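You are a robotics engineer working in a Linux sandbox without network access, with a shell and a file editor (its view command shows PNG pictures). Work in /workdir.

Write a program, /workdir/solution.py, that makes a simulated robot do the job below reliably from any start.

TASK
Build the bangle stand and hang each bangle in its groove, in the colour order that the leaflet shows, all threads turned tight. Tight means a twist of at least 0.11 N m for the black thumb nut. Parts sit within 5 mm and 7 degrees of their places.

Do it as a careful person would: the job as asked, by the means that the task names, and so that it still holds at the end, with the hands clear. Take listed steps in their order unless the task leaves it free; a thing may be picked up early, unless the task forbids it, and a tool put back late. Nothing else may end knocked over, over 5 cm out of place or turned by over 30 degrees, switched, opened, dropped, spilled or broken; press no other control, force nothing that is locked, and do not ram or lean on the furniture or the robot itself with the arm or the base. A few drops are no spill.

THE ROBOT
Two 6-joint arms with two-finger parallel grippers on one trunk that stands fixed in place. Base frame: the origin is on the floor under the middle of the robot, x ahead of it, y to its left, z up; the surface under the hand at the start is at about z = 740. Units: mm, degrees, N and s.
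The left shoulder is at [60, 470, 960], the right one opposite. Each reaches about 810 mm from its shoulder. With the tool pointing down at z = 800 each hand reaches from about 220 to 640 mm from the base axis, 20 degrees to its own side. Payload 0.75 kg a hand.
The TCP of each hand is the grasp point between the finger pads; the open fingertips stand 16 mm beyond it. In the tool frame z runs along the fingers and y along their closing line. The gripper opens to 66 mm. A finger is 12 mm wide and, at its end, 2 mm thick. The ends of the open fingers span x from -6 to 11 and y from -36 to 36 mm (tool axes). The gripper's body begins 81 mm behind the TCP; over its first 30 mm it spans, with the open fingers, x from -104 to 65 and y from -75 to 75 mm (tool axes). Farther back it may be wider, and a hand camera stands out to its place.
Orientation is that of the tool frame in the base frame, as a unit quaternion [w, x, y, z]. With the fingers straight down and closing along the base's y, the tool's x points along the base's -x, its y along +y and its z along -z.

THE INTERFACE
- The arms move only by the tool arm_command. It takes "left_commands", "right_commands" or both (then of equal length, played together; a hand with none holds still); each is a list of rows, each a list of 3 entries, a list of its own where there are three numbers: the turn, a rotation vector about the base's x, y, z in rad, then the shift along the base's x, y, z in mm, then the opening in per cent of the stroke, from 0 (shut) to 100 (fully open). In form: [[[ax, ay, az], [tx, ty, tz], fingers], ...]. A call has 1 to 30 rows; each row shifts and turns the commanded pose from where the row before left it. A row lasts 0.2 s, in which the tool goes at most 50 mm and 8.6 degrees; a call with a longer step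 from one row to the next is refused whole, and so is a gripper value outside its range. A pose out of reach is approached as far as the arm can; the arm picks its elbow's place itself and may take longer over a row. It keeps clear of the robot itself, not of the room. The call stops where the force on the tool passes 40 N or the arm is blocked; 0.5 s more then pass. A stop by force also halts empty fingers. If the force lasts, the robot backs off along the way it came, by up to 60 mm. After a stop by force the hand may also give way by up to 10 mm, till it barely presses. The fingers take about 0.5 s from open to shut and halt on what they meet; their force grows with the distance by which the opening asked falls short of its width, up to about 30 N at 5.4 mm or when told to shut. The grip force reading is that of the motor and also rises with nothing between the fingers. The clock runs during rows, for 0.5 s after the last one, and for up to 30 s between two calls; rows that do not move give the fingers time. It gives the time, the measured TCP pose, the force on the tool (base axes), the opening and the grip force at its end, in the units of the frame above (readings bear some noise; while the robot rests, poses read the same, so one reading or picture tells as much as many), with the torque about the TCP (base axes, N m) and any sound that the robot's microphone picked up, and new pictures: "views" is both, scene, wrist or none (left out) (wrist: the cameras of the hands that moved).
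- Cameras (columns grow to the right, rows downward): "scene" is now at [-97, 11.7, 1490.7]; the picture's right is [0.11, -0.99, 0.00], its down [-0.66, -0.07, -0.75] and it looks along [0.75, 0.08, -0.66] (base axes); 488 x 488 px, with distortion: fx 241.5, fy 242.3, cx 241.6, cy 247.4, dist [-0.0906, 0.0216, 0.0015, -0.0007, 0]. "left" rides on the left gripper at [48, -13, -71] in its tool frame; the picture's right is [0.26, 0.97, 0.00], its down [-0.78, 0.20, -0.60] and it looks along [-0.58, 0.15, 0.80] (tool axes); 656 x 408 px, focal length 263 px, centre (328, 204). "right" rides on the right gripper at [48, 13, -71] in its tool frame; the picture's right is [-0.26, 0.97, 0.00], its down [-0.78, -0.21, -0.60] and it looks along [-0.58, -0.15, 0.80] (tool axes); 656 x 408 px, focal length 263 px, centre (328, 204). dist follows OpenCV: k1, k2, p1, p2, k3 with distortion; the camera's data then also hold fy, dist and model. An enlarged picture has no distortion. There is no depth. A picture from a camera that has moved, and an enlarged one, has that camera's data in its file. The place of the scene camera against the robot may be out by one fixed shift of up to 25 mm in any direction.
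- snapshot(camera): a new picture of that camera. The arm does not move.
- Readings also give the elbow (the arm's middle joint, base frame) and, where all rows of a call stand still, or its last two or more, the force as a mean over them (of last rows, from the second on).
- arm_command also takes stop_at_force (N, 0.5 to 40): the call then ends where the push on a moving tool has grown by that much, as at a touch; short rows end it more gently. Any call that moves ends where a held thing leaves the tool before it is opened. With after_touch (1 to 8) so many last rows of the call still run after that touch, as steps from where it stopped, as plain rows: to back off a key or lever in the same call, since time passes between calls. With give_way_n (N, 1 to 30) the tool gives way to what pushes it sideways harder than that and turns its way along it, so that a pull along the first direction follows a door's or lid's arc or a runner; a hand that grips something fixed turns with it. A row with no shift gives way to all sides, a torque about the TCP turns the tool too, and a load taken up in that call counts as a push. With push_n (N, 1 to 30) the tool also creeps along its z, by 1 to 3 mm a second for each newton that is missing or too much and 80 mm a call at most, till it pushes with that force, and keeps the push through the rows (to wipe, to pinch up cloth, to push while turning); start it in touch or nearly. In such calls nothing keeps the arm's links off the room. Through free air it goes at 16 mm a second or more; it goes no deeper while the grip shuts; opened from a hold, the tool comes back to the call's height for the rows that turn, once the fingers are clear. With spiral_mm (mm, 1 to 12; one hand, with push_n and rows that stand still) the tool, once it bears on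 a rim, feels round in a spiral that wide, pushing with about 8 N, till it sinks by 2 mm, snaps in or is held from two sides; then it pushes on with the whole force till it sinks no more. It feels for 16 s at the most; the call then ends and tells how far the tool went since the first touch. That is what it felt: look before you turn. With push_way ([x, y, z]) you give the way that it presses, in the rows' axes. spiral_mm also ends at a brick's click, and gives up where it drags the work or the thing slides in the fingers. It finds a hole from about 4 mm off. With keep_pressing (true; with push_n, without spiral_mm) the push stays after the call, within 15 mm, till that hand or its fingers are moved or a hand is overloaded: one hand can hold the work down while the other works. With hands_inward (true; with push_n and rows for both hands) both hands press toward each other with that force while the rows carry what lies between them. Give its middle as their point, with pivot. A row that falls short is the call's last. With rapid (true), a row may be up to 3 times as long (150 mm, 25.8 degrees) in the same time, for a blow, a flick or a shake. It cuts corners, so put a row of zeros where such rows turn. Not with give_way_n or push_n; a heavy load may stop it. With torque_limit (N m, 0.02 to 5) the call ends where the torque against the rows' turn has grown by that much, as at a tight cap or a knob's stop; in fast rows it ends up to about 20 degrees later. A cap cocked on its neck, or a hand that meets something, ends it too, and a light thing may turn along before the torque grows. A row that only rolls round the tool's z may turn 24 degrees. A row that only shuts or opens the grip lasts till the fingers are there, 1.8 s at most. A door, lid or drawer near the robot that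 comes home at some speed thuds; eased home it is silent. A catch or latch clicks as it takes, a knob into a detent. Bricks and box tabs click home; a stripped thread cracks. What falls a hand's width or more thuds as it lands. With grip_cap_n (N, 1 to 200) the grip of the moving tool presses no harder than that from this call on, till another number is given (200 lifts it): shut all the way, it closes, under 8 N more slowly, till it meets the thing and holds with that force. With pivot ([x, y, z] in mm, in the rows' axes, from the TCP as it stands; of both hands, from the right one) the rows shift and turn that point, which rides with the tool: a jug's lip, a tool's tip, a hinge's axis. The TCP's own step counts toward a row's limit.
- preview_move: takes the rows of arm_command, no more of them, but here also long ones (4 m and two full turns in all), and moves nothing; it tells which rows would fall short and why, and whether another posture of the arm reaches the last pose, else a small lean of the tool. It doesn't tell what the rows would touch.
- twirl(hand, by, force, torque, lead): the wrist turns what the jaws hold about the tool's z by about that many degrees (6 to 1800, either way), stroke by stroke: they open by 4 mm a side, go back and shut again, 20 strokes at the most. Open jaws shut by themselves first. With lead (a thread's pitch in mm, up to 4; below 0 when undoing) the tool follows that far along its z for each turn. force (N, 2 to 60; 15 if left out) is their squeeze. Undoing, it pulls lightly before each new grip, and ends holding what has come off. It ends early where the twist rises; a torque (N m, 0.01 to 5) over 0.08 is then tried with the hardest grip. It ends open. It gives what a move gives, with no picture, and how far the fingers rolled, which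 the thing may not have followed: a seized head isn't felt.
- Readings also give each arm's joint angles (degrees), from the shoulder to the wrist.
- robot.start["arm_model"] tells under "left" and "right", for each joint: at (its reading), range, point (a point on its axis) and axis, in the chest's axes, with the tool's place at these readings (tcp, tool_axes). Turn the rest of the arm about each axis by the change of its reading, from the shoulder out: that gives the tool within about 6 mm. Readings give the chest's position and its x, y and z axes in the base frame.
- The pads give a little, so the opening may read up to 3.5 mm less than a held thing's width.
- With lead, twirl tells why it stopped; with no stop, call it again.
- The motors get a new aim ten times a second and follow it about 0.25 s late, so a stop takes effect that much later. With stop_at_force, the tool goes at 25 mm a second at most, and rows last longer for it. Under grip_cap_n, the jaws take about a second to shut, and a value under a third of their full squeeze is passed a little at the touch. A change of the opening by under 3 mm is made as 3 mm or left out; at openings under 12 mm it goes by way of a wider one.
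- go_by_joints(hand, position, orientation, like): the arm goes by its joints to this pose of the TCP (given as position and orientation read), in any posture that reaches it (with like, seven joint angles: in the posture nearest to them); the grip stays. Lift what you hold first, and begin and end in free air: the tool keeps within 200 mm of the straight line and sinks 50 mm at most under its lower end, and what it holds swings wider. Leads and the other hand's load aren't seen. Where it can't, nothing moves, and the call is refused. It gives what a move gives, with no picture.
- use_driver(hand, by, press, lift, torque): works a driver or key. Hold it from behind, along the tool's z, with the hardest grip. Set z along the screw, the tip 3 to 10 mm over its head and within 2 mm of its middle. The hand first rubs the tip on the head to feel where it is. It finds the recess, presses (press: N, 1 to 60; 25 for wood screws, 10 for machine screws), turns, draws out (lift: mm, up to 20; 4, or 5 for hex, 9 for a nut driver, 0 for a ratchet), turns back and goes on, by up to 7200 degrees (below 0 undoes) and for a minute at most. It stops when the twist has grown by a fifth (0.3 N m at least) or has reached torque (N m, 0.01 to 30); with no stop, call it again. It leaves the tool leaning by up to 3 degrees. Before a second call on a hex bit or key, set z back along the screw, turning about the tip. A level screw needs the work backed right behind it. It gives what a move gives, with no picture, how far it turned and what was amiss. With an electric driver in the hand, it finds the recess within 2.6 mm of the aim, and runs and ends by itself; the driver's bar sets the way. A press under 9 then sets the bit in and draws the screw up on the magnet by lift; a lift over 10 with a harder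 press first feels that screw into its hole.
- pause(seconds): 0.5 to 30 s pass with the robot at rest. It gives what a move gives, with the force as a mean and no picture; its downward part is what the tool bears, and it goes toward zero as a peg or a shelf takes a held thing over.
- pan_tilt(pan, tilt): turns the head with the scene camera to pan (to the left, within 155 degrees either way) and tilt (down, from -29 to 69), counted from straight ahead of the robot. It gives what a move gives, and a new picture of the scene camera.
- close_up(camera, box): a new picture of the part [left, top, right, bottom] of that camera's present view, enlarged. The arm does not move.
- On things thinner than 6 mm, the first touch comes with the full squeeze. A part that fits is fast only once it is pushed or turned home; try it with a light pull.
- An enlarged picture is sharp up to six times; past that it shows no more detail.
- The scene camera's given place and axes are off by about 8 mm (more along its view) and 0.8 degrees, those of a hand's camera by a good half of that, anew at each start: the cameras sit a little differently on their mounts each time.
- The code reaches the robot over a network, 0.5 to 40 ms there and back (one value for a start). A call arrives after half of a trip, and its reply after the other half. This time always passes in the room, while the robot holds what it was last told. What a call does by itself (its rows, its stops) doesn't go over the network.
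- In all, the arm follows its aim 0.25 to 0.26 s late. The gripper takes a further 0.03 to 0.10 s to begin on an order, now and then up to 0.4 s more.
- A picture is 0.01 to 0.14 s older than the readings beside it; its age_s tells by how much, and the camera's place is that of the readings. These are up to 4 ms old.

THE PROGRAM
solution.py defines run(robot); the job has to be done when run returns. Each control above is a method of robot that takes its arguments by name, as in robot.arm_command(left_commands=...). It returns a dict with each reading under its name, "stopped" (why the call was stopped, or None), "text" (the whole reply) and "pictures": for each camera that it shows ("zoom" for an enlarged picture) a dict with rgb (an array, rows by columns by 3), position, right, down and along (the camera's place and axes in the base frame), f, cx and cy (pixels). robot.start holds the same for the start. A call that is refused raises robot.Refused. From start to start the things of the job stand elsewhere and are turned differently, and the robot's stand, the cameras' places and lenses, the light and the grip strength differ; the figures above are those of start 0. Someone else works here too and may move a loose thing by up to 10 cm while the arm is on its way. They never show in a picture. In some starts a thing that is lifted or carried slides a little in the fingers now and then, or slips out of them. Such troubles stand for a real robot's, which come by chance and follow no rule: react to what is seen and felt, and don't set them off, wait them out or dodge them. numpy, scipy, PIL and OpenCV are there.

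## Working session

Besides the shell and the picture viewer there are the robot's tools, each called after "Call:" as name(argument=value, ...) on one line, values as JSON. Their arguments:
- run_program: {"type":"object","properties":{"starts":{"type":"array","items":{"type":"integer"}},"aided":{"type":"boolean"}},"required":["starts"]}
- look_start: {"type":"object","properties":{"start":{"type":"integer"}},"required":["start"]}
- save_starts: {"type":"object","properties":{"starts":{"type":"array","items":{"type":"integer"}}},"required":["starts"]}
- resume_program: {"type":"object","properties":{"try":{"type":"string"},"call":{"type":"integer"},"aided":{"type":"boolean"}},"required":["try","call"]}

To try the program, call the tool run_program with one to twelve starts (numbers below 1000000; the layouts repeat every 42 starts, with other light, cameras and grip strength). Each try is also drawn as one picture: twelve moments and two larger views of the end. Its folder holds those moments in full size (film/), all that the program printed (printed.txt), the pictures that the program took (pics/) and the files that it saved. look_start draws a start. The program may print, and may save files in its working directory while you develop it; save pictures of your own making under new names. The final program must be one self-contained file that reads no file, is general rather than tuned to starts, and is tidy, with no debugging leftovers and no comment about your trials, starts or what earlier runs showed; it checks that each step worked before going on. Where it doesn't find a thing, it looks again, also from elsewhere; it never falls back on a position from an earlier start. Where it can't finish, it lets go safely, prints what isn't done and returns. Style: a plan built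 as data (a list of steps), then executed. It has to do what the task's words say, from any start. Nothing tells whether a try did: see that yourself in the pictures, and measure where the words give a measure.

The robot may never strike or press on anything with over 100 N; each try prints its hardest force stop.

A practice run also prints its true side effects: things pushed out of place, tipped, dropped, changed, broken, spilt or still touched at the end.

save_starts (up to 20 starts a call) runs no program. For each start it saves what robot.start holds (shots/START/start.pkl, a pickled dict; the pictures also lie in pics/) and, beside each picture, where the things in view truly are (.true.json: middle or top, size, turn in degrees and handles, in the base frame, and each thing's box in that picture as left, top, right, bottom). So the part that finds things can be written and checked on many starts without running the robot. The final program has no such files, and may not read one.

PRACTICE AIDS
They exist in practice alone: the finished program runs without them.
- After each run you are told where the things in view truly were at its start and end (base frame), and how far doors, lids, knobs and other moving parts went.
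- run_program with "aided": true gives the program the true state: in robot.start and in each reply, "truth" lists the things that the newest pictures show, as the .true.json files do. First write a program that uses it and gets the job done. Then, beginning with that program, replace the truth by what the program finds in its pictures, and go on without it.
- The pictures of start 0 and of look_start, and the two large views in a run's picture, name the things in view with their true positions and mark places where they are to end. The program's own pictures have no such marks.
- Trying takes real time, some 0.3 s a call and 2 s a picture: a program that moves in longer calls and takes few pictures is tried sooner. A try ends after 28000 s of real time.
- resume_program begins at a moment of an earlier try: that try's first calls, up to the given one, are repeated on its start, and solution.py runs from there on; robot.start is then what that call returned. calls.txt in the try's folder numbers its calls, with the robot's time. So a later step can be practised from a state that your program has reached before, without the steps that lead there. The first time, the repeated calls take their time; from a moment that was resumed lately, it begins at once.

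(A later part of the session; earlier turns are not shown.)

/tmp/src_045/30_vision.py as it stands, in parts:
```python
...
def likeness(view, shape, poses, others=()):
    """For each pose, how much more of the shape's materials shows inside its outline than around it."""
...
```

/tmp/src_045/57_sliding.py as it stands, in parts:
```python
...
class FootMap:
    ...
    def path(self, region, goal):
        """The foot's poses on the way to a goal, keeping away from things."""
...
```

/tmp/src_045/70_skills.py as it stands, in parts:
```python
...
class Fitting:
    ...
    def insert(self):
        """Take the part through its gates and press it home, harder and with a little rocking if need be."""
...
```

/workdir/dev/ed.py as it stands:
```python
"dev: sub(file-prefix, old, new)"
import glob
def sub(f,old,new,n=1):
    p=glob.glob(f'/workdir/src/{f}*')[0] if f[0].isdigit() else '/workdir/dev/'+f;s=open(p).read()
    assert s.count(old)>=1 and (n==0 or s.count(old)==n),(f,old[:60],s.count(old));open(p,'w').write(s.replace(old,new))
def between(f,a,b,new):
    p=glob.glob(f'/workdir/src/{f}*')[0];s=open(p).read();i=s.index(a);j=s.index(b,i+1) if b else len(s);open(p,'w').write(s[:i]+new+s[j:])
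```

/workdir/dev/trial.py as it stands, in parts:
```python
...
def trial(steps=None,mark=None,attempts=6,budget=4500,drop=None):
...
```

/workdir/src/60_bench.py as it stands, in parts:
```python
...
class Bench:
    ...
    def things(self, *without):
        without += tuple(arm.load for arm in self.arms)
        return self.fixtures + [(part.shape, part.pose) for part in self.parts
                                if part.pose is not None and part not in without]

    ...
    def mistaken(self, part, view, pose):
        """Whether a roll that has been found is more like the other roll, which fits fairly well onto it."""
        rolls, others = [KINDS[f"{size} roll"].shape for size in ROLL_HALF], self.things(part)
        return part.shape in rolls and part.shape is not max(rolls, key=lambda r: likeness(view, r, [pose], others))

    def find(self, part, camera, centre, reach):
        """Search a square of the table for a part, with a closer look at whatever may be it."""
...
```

View /tmp/m.png

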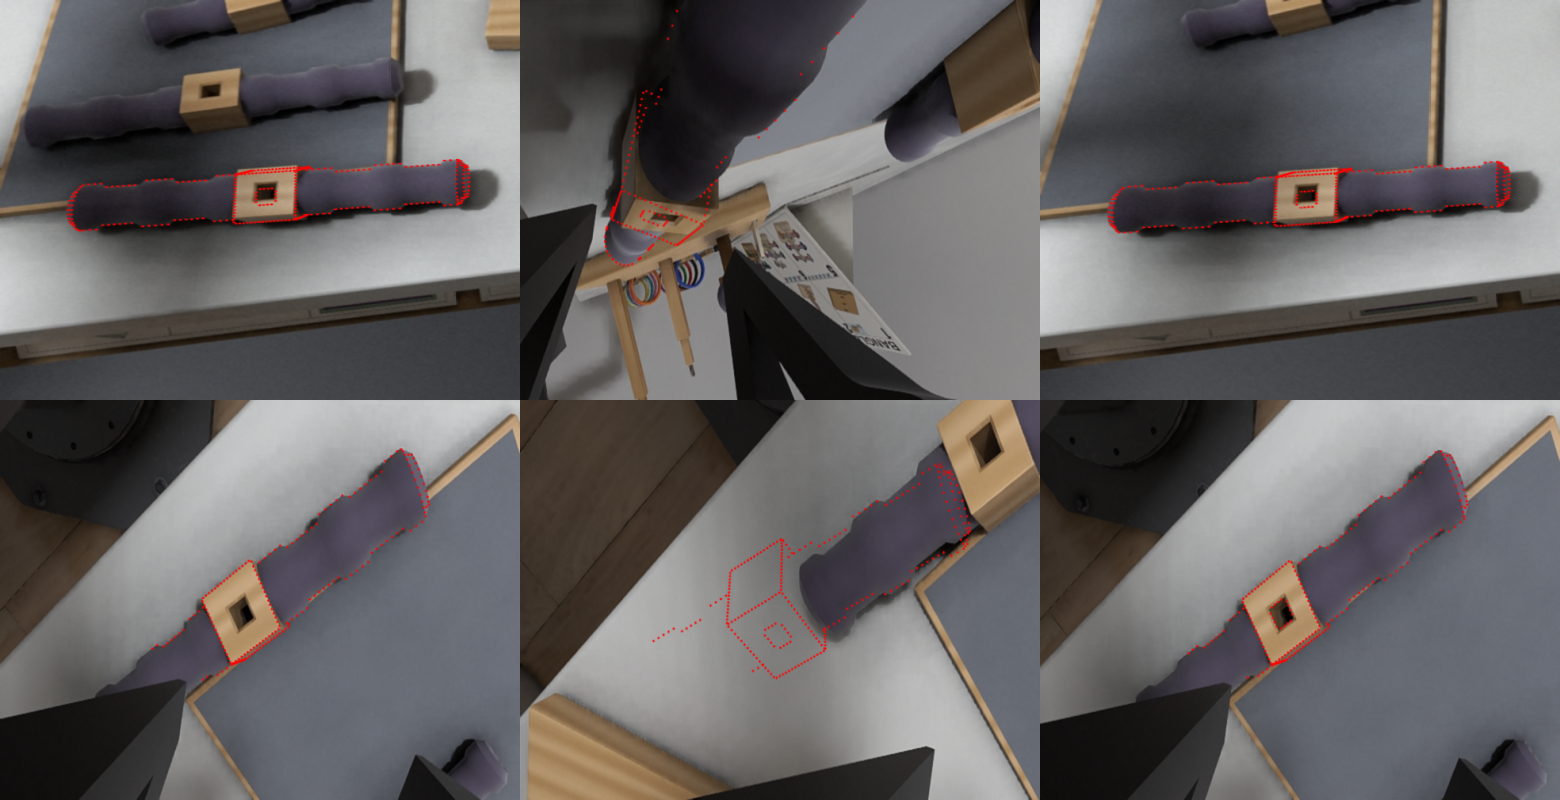

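```bash
cd /workdir; cat > dev/e1.py <<'EOF'
from ed import *
between('60','    def mistaken(self','    def find(self','''    def mistaken(self, part, view, pose):
        """Whether a roll that has been found is the other roll. The short one fits fairly well onto the long one."""
        if not part.name.endswith("roll"):
            return False
        long, short = (likeness(view, KINDS[f"{size} roll"].shape, [pose], self.things(part))[0] for size in ROLL_HALF)
        return (short > long + 0.06) != part.name.startswith("short")

''')
EOF
/tmp/py e1.py; sed -n 80,140p dev/trial.py | cut -c1-220; cat > solution.py <<'EOF'
import sys; sys.path.insert(0,'/workdir/dev')
from trial import trial
run=trial(budget=3600,drop={'bangle':0.06,'roll':0.06,'post':0.06,'nut':0.04})
EOF
rm -rf /tmp/src_046; cp -r src /tmp/src_046
```

```text
    t=time.process_time();old(self,arm,pose,*a);say('travel',arm.hand,r1(pose[:3,3]),'tilt',round(angle_between(pose[:3,2],-EZ)),'q',deg(arm.q).round().astype(int).tolist(),'off',r1((arm.pose-pose)[:3,3]))
@wrapm(lib,'slide_foot')
def _(old,bench,arm,grasp,path):
    say('slide',arm.hand,r1(grasp.pose[:3,3]),'to',r1(path[-1][:2,3]),r1(yaw_of(path[-1][:3,0])),len(path));old(bench,arm,grasp,path)
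@wrapm(lib,'turning_range')
def _(old,bench,nut): r=old(bench,nut);say('turning',r[0].hand,r[1],r1(r[2][[0,-1]]));return r
def picture(b,tag):
    v=b.head.look(np.vstack([square(p[:3,3],140) for s,p in b.fixtures if s is TRAY]),0);cv2.imwrite(f'{tag}.jpg',draw(v,[t for t in b.things() if t[0] is not RACK],sc=2.5))
def find_mark(start,marks):
    import re
    best=[]
    for m in marks:
        txt=open('/workdir/runs/'+m.split('/')[0]+('/log.txt' if int(m[:3])>36 else '/printed.txt')).read();i=int(m.split('_')[-1][:-4])
        best.append((abs(int(re.search(r'== %d .*sim (\d+)'%(i+1),txt).group(1))-start['t']),m))
    print(sorted(best));assert min(best)[0]<2;return min(best)[1]
def trial(steps=None,mark=None,attempts=6,budget=4500,drop=None):
    def run(robot):
        rb=S['rb']=Rec(robot);t0=time.time();lib.ATTEMPTS=attempts
        first_step=0;out=sys.stdout;sys.stdout=open('log.txt','w')
        if robot.start['t']<1: b=Bench(rb)
        else:
            path=find_mark(robot.start,mark);b=rb.load(path);first_step=int(path.split('_')[-1][:-4])+1;print('resumed',path)
            for p in b.parts: p.mirages=[];p.kind=KINDS[p.name];p.shape=p.kind.shape
            for a in b.arms: a.arms=b.arms;a.goal=getattr(a,'goal',IDENTITY);a.failures=[]
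        S.update(drop=drop,dropped=set(),bench=b,rng=np.random.default_rng(int(1000*abs(robot.start['left_position'][1]))))
        try:
            for i,st in enumerate(PLAN+[HANDS_AWAY]):
                if i<first_step or steps and not steps(i,st): continue
                S['step']=st.title;t=next((r['t'] for _,_,r in rb.log[::-1] if 't' in r),0);print(f'== {i} {st.title} (call {rb.calls()}, sim {t:.0f}, real {time.time()-t0:.0f}, cpu {time.process_time():.0f})',flush=True
                ok=carry_out(b,st,robot.Refused)
                if st.action is survey and ok: picture(b,'survey')
                if not ok:
                    print('GAVE UP');S['bad']=S.get('bad',0)+1
                    if S['bad']>2 or not(i==6 or i>=13): break
                    with suppress(Trouble): recover(b);rest_hands(b)
                if time.time()-t0>budget: print('OUT OF TIME');break
                rb.mark(str(i),b)
        except Exception: traceback.print_exc(file=sys.stdout)
        finally: rb.save();pickle.dump(S['matches'],open('matches.pkl','wb'))
        print('real',round(time.time()-t0),flush=True);sys.stdout=out
        L=open('log.txt').read().split('\n');print('\n'.join(list(dict.fromkeys(l.replace('Trying to ','').replace(' in its place','')[:90] for l in L if l[:1] not in(' ','=','')))[-9:]))
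    return run
```

Call:
run_program(starts=[378,382,386,387,391,396,399,401,410,412,414,416])

```text
start 378: the program ran to its end; ended at 1735 s after 1733 calls; force stops 0; side effects: none; picture: runs/046_start378/film.png
truly, at the start (base frame, mm): bangle stand foot middle [459.0, 92.0, 752.0], turned -87.0 degrees; price sign middle [526.0, -270.0, 772.0], turned -80.0 degrees; short post middle [528.0, 290.0, 801.0], turned -102.0 degrees; long velvet roll middle [319.0, 356.0, 764.0], turned 91.0 degrees; red bangle middle [426.0, -224.0, 777.0], turned -80.0 degrees; orange bangle middle [321.0, -156.0, 777.0], turned -80.0 degrees; yellow bangle middle [349.0, -322.0, 777.0], turned -80.0 degrees; green bangle middle [433.0, -265.0, 777.0], turned -80.0 degrees; middling post middle [556.0, 423.0, 826.0], turned -102.0 degrees; long velvet roll middle [409.0, 385.0, 764.0], turned -102.0 degrees; teal bangle middle [335.0, -239.0, 777.0], turned -80.0 degrees; blue bangle middle [412.0, -141.0, 777.0], turned -80.0 degrees; purple bangle middle [440.0, -307.0, 777.0], turned -80.0 degrees; pink bangle middle [328.0, -198.0, 777.0], turned -80.0 degrees; tall post middle [542.0, 356.0, 851.0], turned -102.0 degrees; short velvet roll middle [481.0, 319.0, 764.0], turned -108.0 degrees
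truly, at the end (base frame, mm): bangle stand foot middle [389.0, 53.0, 752.0], turned -30.0 degrees; price sign middle [337.0, -38.0, 777.0], turned -30.0 degrees; short post middle [356.0, -4.0, 797.0], turned 60.0 degrees; long velvet roll middle [397.0, 66.0, 870.0], turned -31.0 degrees; red bangle middle [337.0, 8.0, 809.0], turned -32.0 degrees; orange bangle middle [317.0, 19.0, 807.0], turned -34.0 degrees; yellow bangle middle [392.0, -25.0, 806.0], turned -30.0 degrees; green bangle middle [428.0, -45.0, 807.0], turned -17.0 degrees; middling post middle [397.0, 66.0, 822.0], turned -120.0 degrees; long velvet roll middle [356.0, -4.0, 820.0], turned 149.0 degrees; teal bangle middle [329.0, 106.0, 857.0], turned -30.0 degrees; blue bangle middle [360.0, 87.0, 856.0], turned -30.0 degrees; purple bangle middle [434.0, 43.0, 856.0], turned -30.0 degrees; pink bangle middle [466.0, 24.0, 857.0], turned -30.0 degrees; tall post middle [437.0, 135.0, 847.0], turned -120.0 degrees; short velvet roll middle [437.0, 135.0, 920.0], turned 148.0 degrees
put the orange bangle: the orange bangle has slipped out of the right hand
put the orange bangle: the orange bangle is nowhere to be seen
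GAVE UP
check the stand: the red bangle is not
check the stand: the red bangle is nowhere to be seen
OUT OF TIME
real 4834

start 382: the program ran to its end; ended at 1875 s after 1688 calls; force stops 0; side effects: bs bangle green on the floor; picture: runs/046_start382/film.png
truly, at the start (base frame, mm): bangle stand foot middle [499.0, 81.0, 752.0], turned 75.0 degrees; price sign middle [585.0, -282.0, 772.0], turned -88.0 degrees; short post middle [561.0, 287.0, 801.0], turned -106.0 degrees; long velvet roll middle [365.0, 388.0, 764.0], turned -110.0 degrees; red bangle middle [492.0, -223.0, 777.0], turned -88.0 degrees; orange bangle middle [397.0, -143.0, 777.0], turned -88.0 degrees; yellow bangle middle [403.0, -311.0, 777.0], turned -88.0 degrees; green bangle middle [493.0, -265.0, 777.0], turned -88.0 degrees; middling post middle [598.0, 419.0, 826.0], turned -106.0 degrees; long velvet roll middle [599.0, 475.0, 760.0], turned 164.0 degrees; teal bangle middle [400.0, -227.0, 777.0], turned -88.0 degrees; blue bangle middle [489.0, -139.0, 777.0], turned -88.0 degrees; purple bangle middle [495.0, -307.0, 777.0], turned -88.0 degrees; pink bangle middle [398.0, -185.0, 777.0], turned -88.0 degrees; tall post middle [579.0, 353.0, 851.0], turned -106.0 degrees; short velvet roll middle [468.0, 322.0, 764.0], turned 92.0 degrees
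truly, at the end (base frame, mm): bangle stand foot middle [390.0, 36.0, 752.0], turned -18.0 degrees; price sign middle [358.0, -64.0, 777.0], turned -18.0 degrees; short post middle [370.0, -26.0, 797.0], turned 161.0 degrees; long velvet roll middle [370.0, -26.0, 820.0], turned -19.0 degrees; red bangle middle [294.0, 0.0, 807.0], turned -21.0 degrees; orange bangle middle [330.0, -12.0, 807.0], turned -19.0 degrees; yellow bangle middle [410.0, -40.0, 807.0], turned -22.0 degrees; middling post middle [394.0, 50.0, 822.0], turned 162.0 degrees; long velvet roll middle [394.0, 50.0, 870.0], turned 162.0 degrees; teal bangle middle [317.0, 75.0, 857.0], turned 172.0 degrees; blue bangle middle [355.0, 62.0, 857.0], turned -19.0 degrees; purple bangle middle [435.0, 37.0, 857.0], turned 161.0 degrees; pink bangle middle [472.0, 25.0, 857.0], turned -19.0 degrees; tall post middle [419.0, 126.0, 847.0], turned -107.0 degrees; short velvet roll middle [419.0, 126.0, 920.0], turned 162.0 degrees; white bangle middle [377.0, 139.0, 907.0], turned -17.0 degrees
put the tall post: DROP tall post at [513. 218. 951.]
put the purple bangle: DROP purple bangle at [ 498. -151.  886.]
put the green bangle: DROP green bangle at [ 478. -181.  868.]
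put the green bangle: the green bangle is nowhere to be seen
GAVE UP
put the teal bangle: DROP teal bangle at [ 379. -189.  914.]
check the stand: the green bangle is nowhere to be seen
OUT OF TIME
real 4423

start 386: the program ran to its end; ended at 1239 s after 1125 calls; force stops 0; side effects: none; picture: runs/046_start386/film.png
truly, at the start (base frame, mm): bangle stand foot middle [472.0, 61.0, 752.0], turned -85.0 degrees; price sign middle [563.0, -262.0, 772.0], turned -88.0 degrees; short post middle [545.0, 298.0, 801.0], turned -93.0 degrees; long velvet roll middle [339.0, 473.0, 764.0], turned -100.0 degrees; red bangle middle [469.0, -204.0, 777.0], turned -88.0 degrees; orange bangle middle [374.0, -123.0, 777.0], turned -88.0 degrees; yellow bangle middle [380.0, -291.0, 777.0], turned -88.0 degrees; green bangle middle [471.0, -246.0, 777.0], turned -88.0 degrees; middling post middle [552.0, 434.0, 826.0], turned -93.0 degrees; long velvet roll middle [373.0, 255.0, 761.0], turned -179.0 degrees; teal bangle middle [377.0, -207.0, 777.0], turned -88.0 degrees; blue bangle middle [466.0, -120.0, 777.0], turned -88.0 degrees; purple bangle middle [472.0, -288.0, 777.0], turned -88.0 degrees; pink bangle middle [375.0, -165.0, 777.0], turned -88.0 degrees; tall post middle [549.0, 366.0, 851.0], turned -93.0 degrees; short velvet roll middle [485.0, 423.0, 764.0], turned -110.0 degrees
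truly, at the end (base frame, mm): bangle stand foot middle [386.0, 72.0, 752.0], turned -34.0 degrees; price sign middle [328.0, -16.0, 777.0], turned -34.0 degrees; short post middle [350.0, 18.0, 797.0], turned 55.0 degrees; long velvet roll middle [350.0, 18.0, 820.0], turned -35.0 degrees; red bangle middle [283.0, 66.0, 807.0], turned -35.0 degrees; orange bangle middle [315.0, 43.0, 807.0], turned -35.0 degrees; yellow bangle middle [385.0, -7.0, 807.0], turned -37.0 degrees; green bangle middle [415.0, -28.0, 807.0], turned -35.0 degrees; middling post middle [395.0, 84.0, 822.0], turned -124.0 degrees; long velvet roll middle [395.0, 84.0, 870.0], turned 146.0 degrees; teal bangle middle [326.0, 131.0, 857.0], turned -33.0 degrees; blue bangle middle [359.0, 109.0, 857.0], turned -33.0 degrees; purple bangle middle [431.0, 60.0, 857.0], turned -34.0 degrees; pink bangle middle [461.0, 38.0, 857.0], turned -35.0 degrees; tall post middle [440.0, 150.0, 847.0], turned -34.0 degrees; short velvet roll middle [440.0, 150.0, 920.0], turned 145.0 degrees
put the top nut: the nut is no longer where it was
real 2397

start 387: the program ran to its end; ended at 1356 s after 1174 calls; force stops 0; side effects: none; picture: runs/046_start387/film.png
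truly, at the start (base frame, mm): bangle stand foot middle [504.0, 9.0, 752.0], turned -88.0 degrees; price sign middle [594.0, -348.0, 772.0], turned -92.0 degrees; short post middle [600.0, 245.0, 801.0], turned -100.0 degrees; long velvet roll middle [418.0, 348.0, 764.0], turned -100.0 degrees; red bangle middle [504.0, -283.0, 777.0], turned -92.0 degrees; orange bangle middle [415.0, -196.0, 777.0], turned -92.0 degrees; yellow bangle middle [409.0, -364.0, 777.0], turned -92.0 degrees; green bangle middle [503.0, -325.0, 777.0], turned -92.0 degrees; middling post middle [625.0, 379.0, 826.0], turned -100.0 degrees; long velvet roll middle [479.0, 337.0, 764.0], turned -100.0 degrees; teal bangle middle [412.0, -280.0, 777.0], turned -92.0 degrees; blue bangle middle [507.0, -199.0, 777.0], turned -92.0 degrees; purple bangle middle [501.0, -367.0, 777.0], turned -92.0 degrees; pink bangle middle [414.0, -238.0, 777.0], turned -92.0 degrees; tall post middle [613.0, 312.0, 851.0], turned -100.0 degrees; short velvet roll middle [513.0, 240.0, 764.0], turned 82.0 degrees
truly, at the end (base frame, mm): bangle stand foot middle [396.0, 29.0, 752.0], turned -13.0 degrees; price sign middle [373.0, -74.0, 777.0], turned -13.0 degrees; short post middle [382.0, -35.0, 797.0], turned 167.0 degrees; long velvet roll middle [382.0, -35.0, 820.0], turned 167.0 degrees; red bangle middle [304.0, -16.0, 807.0], turned -13.0 degrees; orange bangle middle [341.0, -25.0, 807.0], turned -14.0 degrees; yellow bangle middle [425.0, -44.0, 806.0], turned -14.0 degrees; green bangle middle [459.0, -53.0, 807.0], turned 165.0 degrees; middling post middle [400.0, 43.0, 822.0], turned -104.0 degrees; long velvet roll middle [400.0, 43.0, 870.0], turned 166.0 degrees; teal bangle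 middle [321.0, 63.0, 857.0], turned -16.0 degrees; blue bangle middle [358.0, 54.0, 857.0], turned -16.0 degrees; purple bangle middle [440.0, 33.0, 857.0], turned -14.0 degrees; pink bangle middle [479.0, 23.0, 857.0], turned -16.0 degrees; tall post middle [418.0, 121.0, 847.0], turned -103.0 degrees; short velvet roll middle [418.0, 121.0, 920.0], turned 165.0 degrees
put the top nut: the nut is no longer where it was
put the green bangle: DROP green bangle at [ 515. -122.  845.]
real 2494

start 391: the program ran to its end; ended at 1227 s after 1102 calls; force stops 0; side effects: none; picture: runs/046_start391/film.png
truly, at the start (base frame, mm): bangle stand foot middle [466.0, 51.0, 752.0], turned 86.0 degrees; price sign middle [545.0, -327.0, 772.0], turned -90.0 degrees; short post middle [545.0, 241.0, 801.0], turned -96.0 degrees; long velvet roll middle [318.0, 271.0, 764.0], turned 89.0 degrees; red bangle middle [454.0, -265.0, 777.0], turned -90.0 degrees; orange bangle middle [361.0, -181.0, 777.0], turned -90.0 degrees; yellow bangle middle [362.0, -349.0, 777.0], turned -90.0 degrees; green bangle middle [454.0, -307.0, 777.0], turned -90.0 degrees; middling post middle [559.0, 376.0, 826.0], turned -96.0 degrees; long velvet roll middle [417.0, 323.0, 764.0], turned -96.0 degrees; teal bangle middle [362.0, -265.0, 777.0], turned -90.0 degrees; blue bangle middle [453.0, -181.0, 777.0], turned -90.0 degrees; purple bangle middle [454.0, -349.0, 777.0], turned -90.0 degrees; pink bangle middle [362.0, -223.0, 777.0], turned -90.0 degrees; tall post middle [552.0, 308.0, 851.0], turned -96.0 degrees; short velvet roll middle [489.0, 360.0, 764.0], turned 85.0 degrees
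truly, at the end (base frame, mm): bangle stand foot middle [387.0, 26.0, 752.0], turned -27.0 degrees; price sign middle [339.0, -68.0, 777.0], turned -27.0 degrees; short post middle [358.0, -32.0, 797.0], turned 152.0 degrees; long velvet roll middle [358.0, -32.0, 820.0], turned -29.0 degrees; red bangle middle [287.0, 7.0, 807.0], turned -29.0 degrees; orange bangle middle [320.0, -12.0, 807.0], turned -29.0 degrees; yellow bangle middle [396.0, -54.0, 807.0], turned -30.0 degrees; green bangle middle [428.0, -71.0, 807.0], turned -29.0 degrees; middling post middle [394.0, 39.0, 822.0], turned -118.0 degrees; long velvet roll middle [394.0, 39.0, 870.0], turned -26.0 degrees; teal bangle middle [321.0, 74.0, 857.0], turned -26.0 degrees; blue bangle middle [356.0, 58.0, 857.0], turned -25.0 degrees; purple bangle middle [434.0, 20.0, 857.0], turned -27.0 degrees; pink bangle middle [467.0, 4.0, 856.0], turned -26.0 degrees; tall post middle [430.0, 110.0, 847.0], turned -117.0 degrees; short velvet roll middle [430.0, 110.0, 920.0], turned 154.0 degrees
real 2265

start 396: the program ran to its end; ended at 1353 s after 1284 calls; force stops 0; side effects: none; picture: runs/046_start396/film.png
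truly, at the start (base frame, mm): bangle stand foot middle [395.0, -77.0, 752.0], turned 44.0 degrees; price sign middle [500.0, -417.0, 772.0], turned -89.0 degrees; short post middle [503.0, 134.0, 801.0], turned -95.0 degrees; long velvet roll middle [311.0, 218.0, 764.0], turned -95.0 degrees; red bangle middle [407.0, -357.0, 777.0], turned -89.0 degrees; orange bangle middle [314.0, -274.0, 777.0], turned -89.0 degrees; yellow bangle middle [316.0, -442.0, 777.0], turned -89.0 degrees; green bangle middle [408.0, -399.0, 777.0], turned -89.0 degrees; middling post middle [514.0, 270.0, 826.0], turned -95.0 degrees; long velvet roll middle [373.0, 213.0, 764.0], turned -95.0 degrees; teal bangle middle [315.0, -358.0, 777.0], turned -89.0 degrees; blue bangle middle [406.0, -273.0, 777.0], turned -89.0 degrees; purple bangle middle [408.0, -441.0, 777.0], turned -89.0 degrees; pink bangle middle [314.0, -316.0, 777.0], turned -89.0 degrees; tall post middle [508.0, 202.0, 851.0], turned -95.0 degrees; short velvet roll middle [532.0, 323.0, 761.0], turned -3.0 degrees
truly, at the end (base frame, mm): bangle stand foot middle [363.0, -97.0, 752.0], turned 119.0 degrees; price sign middle [455.0, -46.0, 777.0], turned 120.0 degrees; short post middle [420.0, -65.0, 797.0], turned -150.0 degrees; long velvet roll middle [350.0, -104.0, 870.0], turned -61.0 degrees; red bangle middle [457.0, -135.0, 807.0], turned -61.0 degrees; orange bangle middle [439.0, -101.0, 807.0], turned -63.0 degrees; yellow bangle middle [399.0, -26.0, 806.0], turned -60.0 degrees; green bangle middle [382.0, 6.0, 807.0], turned -62.0 degrees; middling post middle [350.0, -104.0, 822.0], turned -151.0 degrees; long velvet roll middle [420.0, -65.0, 820.0], turned 118.0 degrees; teal bangle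 middle [390.0, -177.0, 857.0], turned -60.0 degrees; blue bangle middle [371.0, -142.0, 856.0], turned -60.0 degrees; purple bangle middle [330.0, -68.0, 857.0], turned -59.0 degrees; pink bangle middle [312.0, -35.0, 857.0], turned -62.0 degrees; tall post middle [280.0, -144.0, 847.0], turned -151.0 degrees; short velvet roll middle [280.0, -144.0, 920.0], turned -61.0 degrees
put the low roll: the long roll is no longer where it was
put the middle nut: DROP nut at [ 492. -214.  856.]
put the orange bangle: DROP orange bangle at [ 493. -171.  872.]
put the white bangle: DROP white bangle at [ 369. -360.  903.]
put the white bangle: the white bangle is no longer where it was
real 2734

start 399: the program ran to its end; ended at 1530 s after 1408 calls; force stops 0; side effects: none; picture: runs/046_start399/film.png
truly, at the start (base frame, mm): bangle stand foot middle [510.0, 16.0, 752.0], turned 96.0 degrees; price sign middle [578.0, -288.0, 772.0], turned -95.0 degrees; short post middle [618.0, 315.0, 801.0], turned -79.0 degrees; long velvet roll middle [418.0, 257.0, 764.0], turned 85.0 degrees; red bangle middle [491.0, -218.0, 777.0], turned -95.0 degrees; orange bangle middle [407.0, -127.0, 777.0], turned -95.0 degrees; yellow bangle middle [393.0, -294.0, 777.0], turned -95.0 degrees; green bangle middle [488.0, -260.0, 777.0], turned -95.0 degrees; middling post middle [592.0, 449.0, 826.0], turned -79.0 degrees; long velvet roll middle [489.0, 331.0, 764.0], turned -80.0 degrees; teal bangle middle [400.0, -210.0, 777.0], turned -95.0 degrees; blue bangle middle [499.0, -134.0, 777.0], turned -95.0 degrees; purple bangle middle [484.0, -302.0, 777.0], turned -95.0 degrees; pink bangle middle [403.0, -169.0, 777.0], turned -95.0 degrees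; tall post middle [605.0, 382.0, 851.0], turned -79.0 degrees; short velvet roll middle [532.0, 368.0, 764.0], turned -79.0 degrees
truly, at the end (base frame, mm): bangle stand foot middle [473.0, 65.0, 752.0], turned -43.0 degrees; price sign middle [402.0, -13.0, 777.0], turned -43.0 degrees; short post middle [429.0, 17.0, 797.0], turned -134.0 degrees; long velvet roll middle [429.0, 17.0, 820.0], turned 137.0 degrees; red bangle middle [370.0, 73.0, 807.0], turned -43.0 degrees; orange bangle middle [398.0, 46.0, 807.0], turned -42.0 degrees; yellow bangle middle [459.0, -12.0, 807.0], turned -42.0 degrees; green bangle middle [488.0, -39.0, 807.0], turned -45.0 degrees; middling post middle [483.0, 76.0, 822.0], turned -133.0 degrees; long velvet roll middle [483.0, 76.0, 870.0], turned 137.0 degrees; teal bangle middle [423.0, 131.0, 857.0], turned -41.0 degrees; blue bangle middle [451.0, 106.0, 857.0], turned -41.0 degrees; purple bangle middle [514.0, 47.0, 857.0], turned -43.0 degrees; pink bangle middle [542.0, 20.0, 857.0], turned -44.0 degrees; tall post middle [537.0, 134.0, 847.0], turned -42.0 degrees; short velvet roll middle [537.0, 134.0, 920.0], turned -43.0 degrees
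set the foot where both arms reach it: the left hand closed to 0 mm instead of 16
put the short post: the short post does not go in
real 3295

start 401: the program ran to its end; ended at 1096 s after 1010 calls; force stops 0; side effects: none; picture: runs/046_start401/film.png
truly, at the start (base frame, mm): bangle stand foot middle [489.0, 9.0, 752.0], turned 9.0 degrees; price sign middle [550.0, -384.0, 772.0], turned -83.0 degrees; short post middle [552.0, 209.0, 801.0], turned -91.0 degrees; long velvet roll middle [310.0, 260.0, 761.0], turned 106.0 degrees; red bangle middle [452.0, -333.0, 777.0], turned -83.0 degrees; orange bangle middle [350.0, -260.0, 777.0], turned -83.0 degrees; yellow bangle middle [370.0, -427.0, 777.0], turned -83.0 degrees; green bangle middle [457.0, -375.0, 777.0], turned -83.0 degrees; middling post middle [554.0, 345.0, 826.0], turned -91.0 degrees; long velvet roll middle [417.0, 279.0, 764.0], turned -91.0 degrees; teal bangle middle [360.0, -344.0, 777.0], turned -83.0 degrees; blue bangle middle [442.0, -249.0, 777.0], turned -83.0 degrees; purple bangle middle [462.0, -416.0, 777.0], turned -83.0 degrees; pink bangle middle [355.0, -302.0, 777.0], turned -83.0 degrees; tall post middle [553.0, 277.0, 851.0], turned -91.0 degrees; short velvet roll middle [483.0, 301.0, 764.0], turned 77.0 degrees
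truly, at the end (base frame, mm): bangle stand foot middle [391.0, 7.0, 752.0], turned -22.0 degrees; price sign middle [351.0, -90.0, 777.0], turned -22.0 degrees; short post middle [366.0, -53.0, 797.0], turned -112.0 degrees; long velvet roll middle [397.0, 21.0, 870.0], turned -22.0 degrees; red bangle middle [292.0, -22.0, 806.0], turned -23.0 degrees; orange bangle middle [327.0, -37.0, 806.0], turned -23.0 degrees; yellow bangle middle [407.0, -70.0, 806.0], turned -23.0 degrees; green bangle middle [441.0, -84.0, 807.0], turned -24.0 degrees; middling post middle [397.0, 21.0, 822.0], turned -113.0 degrees; long velvet roll middle [366.0, -53.0, 820.0], turned -23.0 degrees; teal bangle middle [322.0, 52.0, 857.0], turned -23.0 degrees; blue bangle middle [358.0, 37.0, 857.0], turned -23.0 degrees; purple bangle middle [437.0, 4.0, 857.0], turned -23.0 degrees; pink bangle middle [472.0, -10.0, 857.0], turned -22.0 degrees; tall post middle [427.0, 95.0, 847.0], turned -112.0 degrees; short velvet roll middle [427.0, 95.0, 920.0], turned 159.0 degrees
real 2109

start 410: the program ran to its end; ended at 1705 s after 1542 calls; force stops 0; side effects: none; picture: runs/046_start410/film.png
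truly, at the start (base frame, mm): bangle stand foot middle [398.0, 61.0, 752.0], turned -5.0 degrees; price sign middle [495.0, -327.0, 772.0], turned -90.0 degrees; short post middle [494.0, 252.0, 801.0], turned -100.0 degrees; long velvet roll middle [311.0, 353.0, 764.0], turned -100.0 degrees; red bangle middle [403.0, -265.0, 777.0], turned -90.0 degrees; orange bangle middle [311.0, -181.0, 777.0], turned -90.0 degrees; yellow bangle middle [311.0, -349.0, 777.0], turned -90.0 degrees; green bangle middle [403.0, -307.0, 777.0], turned -90.0 degrees; middling post middle [518.0, 386.0, 826.0], turned -100.0 degrees; long velvet roll middle [372.0, 342.0, 764.0], turned -100.0 degrees; teal bangle middle [311.0, -265.0, 777.0], turned -90.0 degrees; blue bangle middle [403.0, -181.0, 777.0], turned -90.0 degrees; purple bangle middle [403.0, -349.0, 777.0], turned -90.0 degrees; pink bangle middle [311.0, -223.0, 777.0], turned -90.0 degrees; tall post middle [506.0, 319.0, 851.0], turned -100.0 degrees; short velvet roll middle [433.0, 332.0, 764.0], turned -100.0 degrees
truly, at the end (base frame, mm): bangle stand foot middle [394.0, 42.0, 752.0], turned -28.0 degrees; price sign middle [344.0, -51.0, 777.0], turned -28.0 degrees; short post middle [363.0, -15.0, 797.0], turned 62.0 degrees; long velvet roll middle [363.0, -16.0, 820.0], turned 151.0 degrees; red bangle middle [293.0, 23.0, 807.0], turned -31.0 degrees; orange bangle middle [328.0, 4.0, 806.0], turned -27.0 degrees; yellow bangle middle [400.0, -36.0, 806.0], turned -30.0 degrees; green bangle middle [435.0, -55.0, 807.0], turned 151.0 degrees; middling post middle [401.0, 55.0, 822.0], turned -117.0 degrees; long velvet roll middle [401.0, 56.0, 870.0], turned 153.0 degrees; teal bangle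 middle [330.0, 92.0, 857.0], turned -29.0 degrees; blue bangle middle [206.0, -76.0, 770.0], turned -96.0 degrees; purple bangle middle [439.0, 36.0, 856.0], turned -26.0 degrees; pink bangle middle [471.0, 19.0, 857.0], turned -25.0 degrees; tall post middle [438.0, 126.0, 847.0], turned 153.0 degrees; short velvet roll middle [438.0, 126.0, 920.0], turned -27.0 degrees
put the blue bangle: DROP blue bangle at [316. -54. 933.]
put the blue bangle: the blue bangle is nowhere to be seen
GAVE UP
put the white bangle: DROP white bangle at [ 376. -315.  900.]
put the black bangle: DROP black bangle at [ 541. -117.  890.]
put the green bangle: the right arm was stopped: stopped in row 7 (right hand): the held t
check the stand: the blue bangle is nowhere to be seen
OUT OF TIME
real 3679

start 412: the program ran to its end; ended at 1343 s after 1100 calls; force stops 0; side effects: none; picture: runs/046_start412/film.png
truly, at the start (base frame, mm): bangle stand foot middle [496.0, 51.0, 752.0], turned -81.0 degrees; price sign middle [594.0, -339.0, 772.0], turned -87.0 degrees; short post middle [611.0, 263.0, 801.0], turned -96.0 degrees; long velvet roll middle [394.0, 386.0, 764.0], turned 84.0 degrees; red bangle middle [499.0, -282.0, 777.0], turned -87.0 degrees; orange bangle middle [402.0, -203.0, 777.0], turned -87.0 degrees; yellow bangle middle [411.0, -370.0, 777.0], turned -87.0 degrees; green bangle middle [501.0, -324.0, 777.0], turned -87.0 degrees; middling post middle [624.0, 398.0, 826.0], turned -96.0 degrees; long velvet roll middle [480.0, 358.0, 764.0], turned -97.0 degrees; teal bangle middle [407.0, -286.0, 777.0], turned -87.0 degrees; blue bangle middle [494.0, -198.0, 777.0], turned -87.0 degrees; purple bangle middle [503.0, -366.0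, 777.0], turned -87.0 degrees; pink bangle middle [405.0, -245.0, 777.0], turned -87.0 degrees; tall post middle [617.0, 331.0, 851.0], turned -96.0 degrees; short velvet roll middle [550.0, 255.0, 764.0], turned -107.0 degrees
truly, at the end (base frame, mm): bangle stand foot middle [394.0, 29.0, 752.0], turned -13.0 degrees; price sign middle [370.0, -73.0, 777.0], turned -13.0 degrees; short post middle [379.0, -34.0, 797.0], turned -104.0 degrees; long velvet roll middle [397.0, 44.0, 870.0], turned 167.0 degrees; red bangle middle [302.0, -15.0, 807.0], turned -14.0 degrees; orange bangle middle [339.0, -24.0, 807.0], turned -15.0 degrees; yellow bangle middle [422.0, -45.0, 807.0], turned -15.0 degrees; green bangle middle [458.0, -53.0, 807.0], turned -15.0 degrees; middling post middle [397.0, 44.0, 822.0], turned -103.0 degrees; long velvet roll middle [379.0, -34.0, 820.0], turned 166.0 degrees; teal bangle middle [318.0, 62.0, 857.0], turned -13.0 degrees; blue bangle middle [355.0, 54.0, 857.0], turned -14.0 degrees; purple bangle middle [438.0, 34.0, 857.0], turned -13.0 degrees; pink bangle middle [478.0, 25.0, 857.0], turned -14.0 degrees; tall post middle [415.0, 122.0, 847.0], turned 168.0 degrees; short velvet roll middle [416.0, 122.0, 920.0], turned -12.0 degrees
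put the top nut: the nut is no longer where it was
real 2517

start 414: the program ran to its end; ended at 1346 s after 1198 calls; force stops 0; side effects: none; picture: runs/046_start414/film.png
truly, at the start (base frame, mm): bangle stand foot middle [552.0, -110.0, 752.0], turned -102.0 degrees; price sign middle [637.0, -411.0, 772.0], turned -83.0 degrees; short post middle [615.0, 130.0, 801.0], turned -103.0 degrees; long velvet roll middle [437.0, 240.0, 764.0], turned -103.0 degrees; red bangle middle [538.0, -361.0, 777.0], turned -83.0 degrees; orange bangle middle [436.0, -290.0, 777.0], turned -83.0 degrees; yellow bangle middle [458.0, -456.0, 777.0], turned -83.0 degrees; green bangle middle [544.0, -403.0, 777.0], turned -83.0 degrees; middling post middle [645.0, 263.0, 826.0], turned -103.0 degrees; long velvet roll middle [498.0, 227.0, 764.0], turned -103.0 degrees; teal bangle middle [447.0, -373.0, 777.0], turned -83.0 degrees; blue bangle middle [527.0, -278.0, 777.0], turned -83.0 degrees; purple bangle middle [549.0, -444.0, 777.0], turned -83.0 degrees; pink bangle middle [442.0, -331.0, 777.0], turned -83.0 degrees; tall post middle [630.0, 196.0, 851.0], turned -103.0 degrees; short velvet roll middle [541.0, 123.0, 764.0], turned -85.0 degrees
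truly, at the end (base frame, mm): bangle stand foot middle [406.0, -22.0, 752.0], turned -4.0 degrees; price sign middle [399.0, -126.0, 777.0], turned -4.0 degrees; short post middle [401.0, -87.0, 797.0], turned 176.0 degrees; long velvet roll middle [407.0, -7.0, 870.0], turned -4.0 degrees; red bangle middle [322.0, -79.0, 807.0], turned -5.0 degrees; orange bangle middle [359.0, -83.0, 807.0], turned -6.0 degrees; yellow bangle middle [444.0, -91.0, 807.0], turned -8.0 degrees; green bangle middle [481.0, -94.0, 807.0], turned -6.0 degrees; middling post middle [407.0, -7.0, 822.0], turned 176.0 degrees; long velvet roll middle [401.0, -87.0, 820.0], turned -5.0 degrees; teal bangle middle [326.0, -2.0, 857.0], turned -4.0 degrees; blue bangle middle [365.0, -4.0, 857.0], turned -5.0 degrees; purple bangle middle [450.0, -10.0, 857.0], turned 176.0 degrees; pink bangle middle [488.0, -12.0, 857.0], turned 176.0 degrees; tall post middle [412.0, 73.0, 847.0], turned 176.0 degrees; short velvet roll middle [412.0, 73.0, 920.0], turned -4.0 degrees
put the low nut: DROP nut at [ 488. -137.  865.]
put the black bangle: DROP black bangle at [ 609. -208.  839.]
real 2432

start 416: the program ran to its end; ended at 1419 s after 1292 calls; force stops 0; side effects: none; picture: runs/046_start416/film.png
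truly, at the start (base frame, mm): bangle stand foot middle [534.0, -45.0, 752.0], turned -90.0 degrees; price sign middle [563.0, -387.0, 772.0], turned -93.0 degrees; short post middle [598.0, 191.0, 801.0], turned -88.0 degrees; long velvet roll middle [353.0, 176.0, 762.0], turned -55.0 degrees; red bangle middle [476.0, -320.0, 777.0], turned -93.0 degrees; orange bangle middle [389.0, -230.0, 777.0], turned -93.0 degrees; yellow bangle middle [379.0, -398.0, 777.0], turned -93.0 degrees; green bangle middle [473.0, -362.0, 777.0], turned -93.0 degrees; middling post middle [594.0, 327.0, 826.0], turned -88.0 degrees; long velvet roll middle [460.0, 255.0, 764.0], turned -88.0 degrees; teal bangle middle [384.0, -314.0, 777.0], turned -93.0 degrees; blue bangle middle [480.0, -236.0, 777.0], turned -93.0 degrees; purple bangle middle [471.0, -403.0, 777.0], turned -93.0 degrees; pink bangle middle [386.0, -272.0, 777.0], turned -93.0 degrees; tall post middle [596.0, 259.0, 851.0], turned -88.0 degrees; short velvet roll middle [522.0, 257.0, 764.0], turned -88.0 degrees
truly, at the end (base frame, mm): bangle stand foot middle [384.0, -56.0, 752.0], turned -8.0 degrees; price sign middle [605.0, -378.0, 748.0], turned -80.0 degrees; short post middle [375.0, -121.0, 797.0], turned 171.0 degrees; long velvet roll middle [386.0, -42.0, 870.0], turned -8.0 degrees; red bangle middle [294.0, -107.0, 807.0], turned -8.0 degrees; orange bangle middle [334.0, -114.0, 807.0], turned -10.0 degrees; yellow bangle middle [419.0, -129.0, 807.0], turned -11.0 degrees; green bangle middle [454.0, -135.0, 807.0], turned -11.0 degrees; middling post middle [386.0, -42.0, 822.0], turned -97.0 degrees; long velvet roll middle [375.0, -121.0, 820.0], turned -10.0 degrees; teal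 bangle middle [305.0, -30.0, 857.0], turned -7.0 degrees; blue bangle middle [343.0, -35.0, 857.0], turned -6.0 degrees; purple bangle middle [426.0, -47.0, 857.0], turned -7.0 degrees; pink bangle middle [466.0, -54.0, 857.0], turned -11.0 degrees; tall post middle [396.0, 38.0, 847.0], turned -98.0 degrees; short velvet roll middle [396.0, 38.0, 920.0], turned -8.0 degrees
put the sign: the right arm was stopped: stopped in row 3 (right hand): the held thing lef
put the sign: the sign is not seen in the right hand
GAVE UP
put the middle nut: the nut is no longer where it was
real 2910
```

```bash
cd /workdir; sed -n '/put the sign/,/put the short post/p' runs/046_start416/log.txt | grep -v "sight \|identify" | cut -c1-210 | head -32; echo; sed -n '/put the orange/,/put the yellow/p' runs/046_start378/log.txt | grep -v "sight \|identify" | cut -c1-210 | head -24; sed -n '/put the red/,/put the green/p' runs/046_start378/log.txt | grep -v "sight \|identify" | cut -c1-210 | head -24
```

```text
== 6 put the sign in its place (call 120, sim 115, real 262, cpu 31)
   121 travel left [263.5, 200.0, 1036.3] tilt 44 q [39, -26, 131, 27, 40, -39] off [1.9, -0.1, 2.5]
   124 travel right [547.1, -410.3, 845.1] tilt 0 q [11, 36, 77, -4, 64, 98] off [-1.1, 0.4, 2.3]
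   125 sight_part [0.1, -0.0, -1.3] 0.1 0.93 65
   127 settle [0.3, 1.0, -0.9] -> [-0.7, 0.4, -1.0] 0.6 n 1 
   129 settle [0.0, 1.6, 0.1] -> [0.2, 0.4, -0.1] 0.5 n 1 
   130 grip 3.4
Trying to put the sign in its place: the right arm was stopped: stopped in row 3 (right hand): the held thing left the tool; the commanded pose is now the measured one
   134 travel right [356.4, -179.6, 834.0] tilt 0 q [46, 26, 97, -2, 54, 47] off [4.5, 1.0, 13.0]
   138 measure [(0.02, 4), (0.9, 248)] chg [12.5, 1.3] at [4.1, -3.0, 29.6] [1.3, -1.9, 0.8] drift [0.8, 0.5, 0.7] par [0.6, 0.0]
   142 measure [(0.02, 5), (0.9, 249)] chg [12.4, 1.3] at [4.0, -2.7, 29.7] [1.3, -1.9, 0.8] drift [0.8, 0.6, 0.7] par [0.3, 0.0]
Trying to put the sign in its place: the sign is not seen in the right hand
   145 travel right [357.3, -179.8, 834.0] tilt 0 q [46, 26, 97, -2, 53, 48] off [2.5, -0.2, 5.1]
   149 measure [(0.01, 2), (0.89, 242)] chg [5.2, 0.2] at [1.5, -2.5, 28.9] [-0.0, -1.2, 0.1] drift [1.2, 0.6, 0.5] par [0.0, 0.0]
   153 measure [(0.01, 2), (0.89, 241)] chg [5.2, 0.2] at [1.5, -2.4, 28.9] [-0.0, -1.2, 0.0] drift [1.6, 0.6, 0.5] par [0.1, 0.0]
Trying to put the sign in its place: the sign is not seen in the right hand
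   156 travel right [357.3, -179.8, 834.0] tilt 0 q [46, 27, 97, -3, 54, 48] off [-0.3, -2.3, 0.6]
   160 measure [(0.02, 3), (0.89, 233)] chg [3.1, 0.1] at [-2.1, 0.3, 26.5] [0.4, 0.0, 0.1] drift [0.9, 0.6, 0.6] par [0.1, 0.0]
   164 measure [(0.02, 3), (0.89, 234)] chg [3.0, 0.1] at [-2.1, 0.2, 26.6] [0.3, 0.0, 0.0] drift [0.8, 0.6, 0.5] par [0.0, 0.0]
Trying to put the sign in its place: the sign is not seen in the right hand
   167 travel right [357.2, -179.8, 834.0] tilt 0 q [47, 27, 97, -3, 54, 49] off [0.0, -0.5, 0.7]
   171 measure [(0.01, 2), (0.89, 238)] chg [1.8, 0.0] at [-0.5, -0.2, 27.9] [-0.1, 0.1, -0.2] drift [0.9, 0.6, 0.3] par [0.0, 0.0]
   175 measure [(0.01, 2), (0.89, 238)] chg [1.8, 0.0] at [-0.5, -0.2, 27.9] [-0.1, 0.1, -0.2] drift [0.7, 0.5, 0.4] par [0.0, 0.0]
Trying to put the sign in its place: the sign is not seen in the right hand
   178 travel right [357.2, -179.8, 834.0] tilt 0 q [47, 27, 97, -3, 54, 49] off [-0.0, -0.3, 0.8]
   182 measure [(0.01, 2), (0.89, 238)] chg [1.8, 0.0] at [-0.3, -0.1, 28.0] [-0.1, 0.1, -0.2] drift [0.9, 0.5, 0.2] par [0.1, 0.0]
   186 measure [(0.01, 2), (0.89, 238)] chg [1.9, 0.0] at [-0.3, -0.2, 27.9] [-0.1, 0.1, -0.2] drift [0.7, 0.5, 0.2] par [0.0, 0.0]
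Trying to put the sign in its place: the sign is not seen in the right hand
GAVE UP
   188 travel right [547.0, -410.1, 828.8] tilt 0 q [11, 37, 78, -3, 61, 98] off [0.5, 0.7, 2.9]
   193 travel left [290.0, 440.0, 1060.0] tilt 0 q [5, -20, 111, -2, 91, 9] off [0.4, -0.3, -5.1]
   194 travel right [290.0, -430.0, 1060.0] tilt 0 q [17, -21, 111, -3, 87, 11] off [0.8, 0.9, -0.4]

== 19 put the orange bangle in its place (call 709, sim 860, real 1687, cpu 146)
   710 travel left [312.9, 348.5, 1036.3] tilt 44 q [-2, -20, 125, 49, 71, -92] off [-0.0, -2.8, 4.7]
   713 travel right [306.7, -151.8, 860.8] tilt 1 q [50, 21, 102, -1, 58, 38] off [-0.3, -1.4, -1.7]
   714 sight_part [-3.2, -0.5, -0.5] 0.8 0.89 63
   716 settle [1.3, 0.7, 0.3] -> [0.2, -0.8, -0.2] 0.7 n 1 
   718 settle [1.2, 0.5, 0.1] -> [-0.3, 0.7, -1.0] 0.4 n 1 
   719 grip 11.2
Trying to put the orange bangle in its place: the orange bangle has slipped out of the right hand
   724 travel left [290.0, 440.0, 1060.0] tilt 0 q [6, -19, 110, 4, 90, 6] off [-0.6, -0.8, -1.6]
   725 travel right [290.0, -430.0, 1060.0] tilt 0 q [10, -21, 111, -1, 89, 8] off [-0.7, 0.5, 0.9]
   727 find orange bangle [221.9, 75.3, 822.8] False
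   729 travel left [216.7, 115.8, 987.2] tilt 1 q [61, 10, 92, 4, 80, -3] off [2.1, 2.1, -1.3]
   730 find orange bangle [221.9, 75.3, 822.8] False
   731 travel left [290.0, 440.0, 1060.0] tilt 0 q [7, -20, 110, 4, 90, 7] off [-1.2, -3.4, 1.1]
   732 find orange bangle [345.3, 130.0, 740.0] False
   738 find orange bangle [345.3, -130.0, 740.0] False
   739 find orange bangle [345.3, 390.0, 740.0] False
   741 find orange bangle [595.3, 130.0, 740.0] False
   744 find orange bangle [595.3, -130.0, 740.0] False
   749 find orange bangle [345.3, -390.0, 740.0] False
   750 find orange bangle [595.3, 390.0, 740.0] False
   755 find orange bangle [595.3, -390.0, 740.0] False
   756 travel left [328.5, 167.3, 987.2] tilt 1 q [45, 14, 86, 4, 82, -3] off [-1.5, 1.5, -1.0]
   757 find orange bangle [345.3, 130.0, 740.0] False
== 25 put the red bangle in its place (call 1168, sim 1251, real 2794, cpu 234)
  1169 travel right [411.1, -219.5, 860.7] tilt 0 q [34, 26, 94, -1, 61, 22] off [-0.7, -0.6, -1.0]
  1170 sight_part [-4.0, -2.4, 0.7] 1.2 0.84 64
  1172 settle [-1.3, -0.5, 1.9] -> [0.3, 0.6, 0.5] 0.6 n 1 
  1175 settle [-0.7, -0.8, -1.1] -> [0.1, -0.7, -0.1] 0.4 n 2 
  1176 grip 11.2
  1179 travel right [213.6, 61.1, 856.4] tilt 32 q [75, 30, 93, -22, 27, 33] off [1.6, -1.6, 2.2]
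  1183 measure [(0.64, 181), (0.78, 106)] chg [2.0, 4.6] at [-0.8, 42.4, 16.1] [-4.0, -0.0, -1.2] drift [0.4, 0.3, 0.3] par [0.3, 0.7]
  1185 settle [2.8, 0.2, 0.9] -> [-0.1, -0.0, -0.3] 0.6 n 1 
  1189 measure [(0.61, 132), (0.87, 134)] chg [0.5, 0.5] at [3.4, 0.6, 11.5] [0.3, -0.0, 0.6] drift [0.4, 0.2, 0.4] par [0.6, 0.3]
  1191 settle [1.4, 3.2, 0.5] -> [0.7, -0.6, 0.2] 1.0 n 2 
  1194 settle [0.7, -0.5, 5.7] -> [-1.3, 0.3, 1.1] 1.1 n 3 NO
  1199 measure [(0.61, 172), (0.9, 218)] chg [1.2, 0.4] at [-0.8, -0.0, -1.1] [0.3, 0.0, 0.3] drift [0.7, 0.3, 0.2] par [0.4, 0.8]
== 26 put the green bangle in its place (call 1199, sim 1280, real 2952, cpu 237)
```

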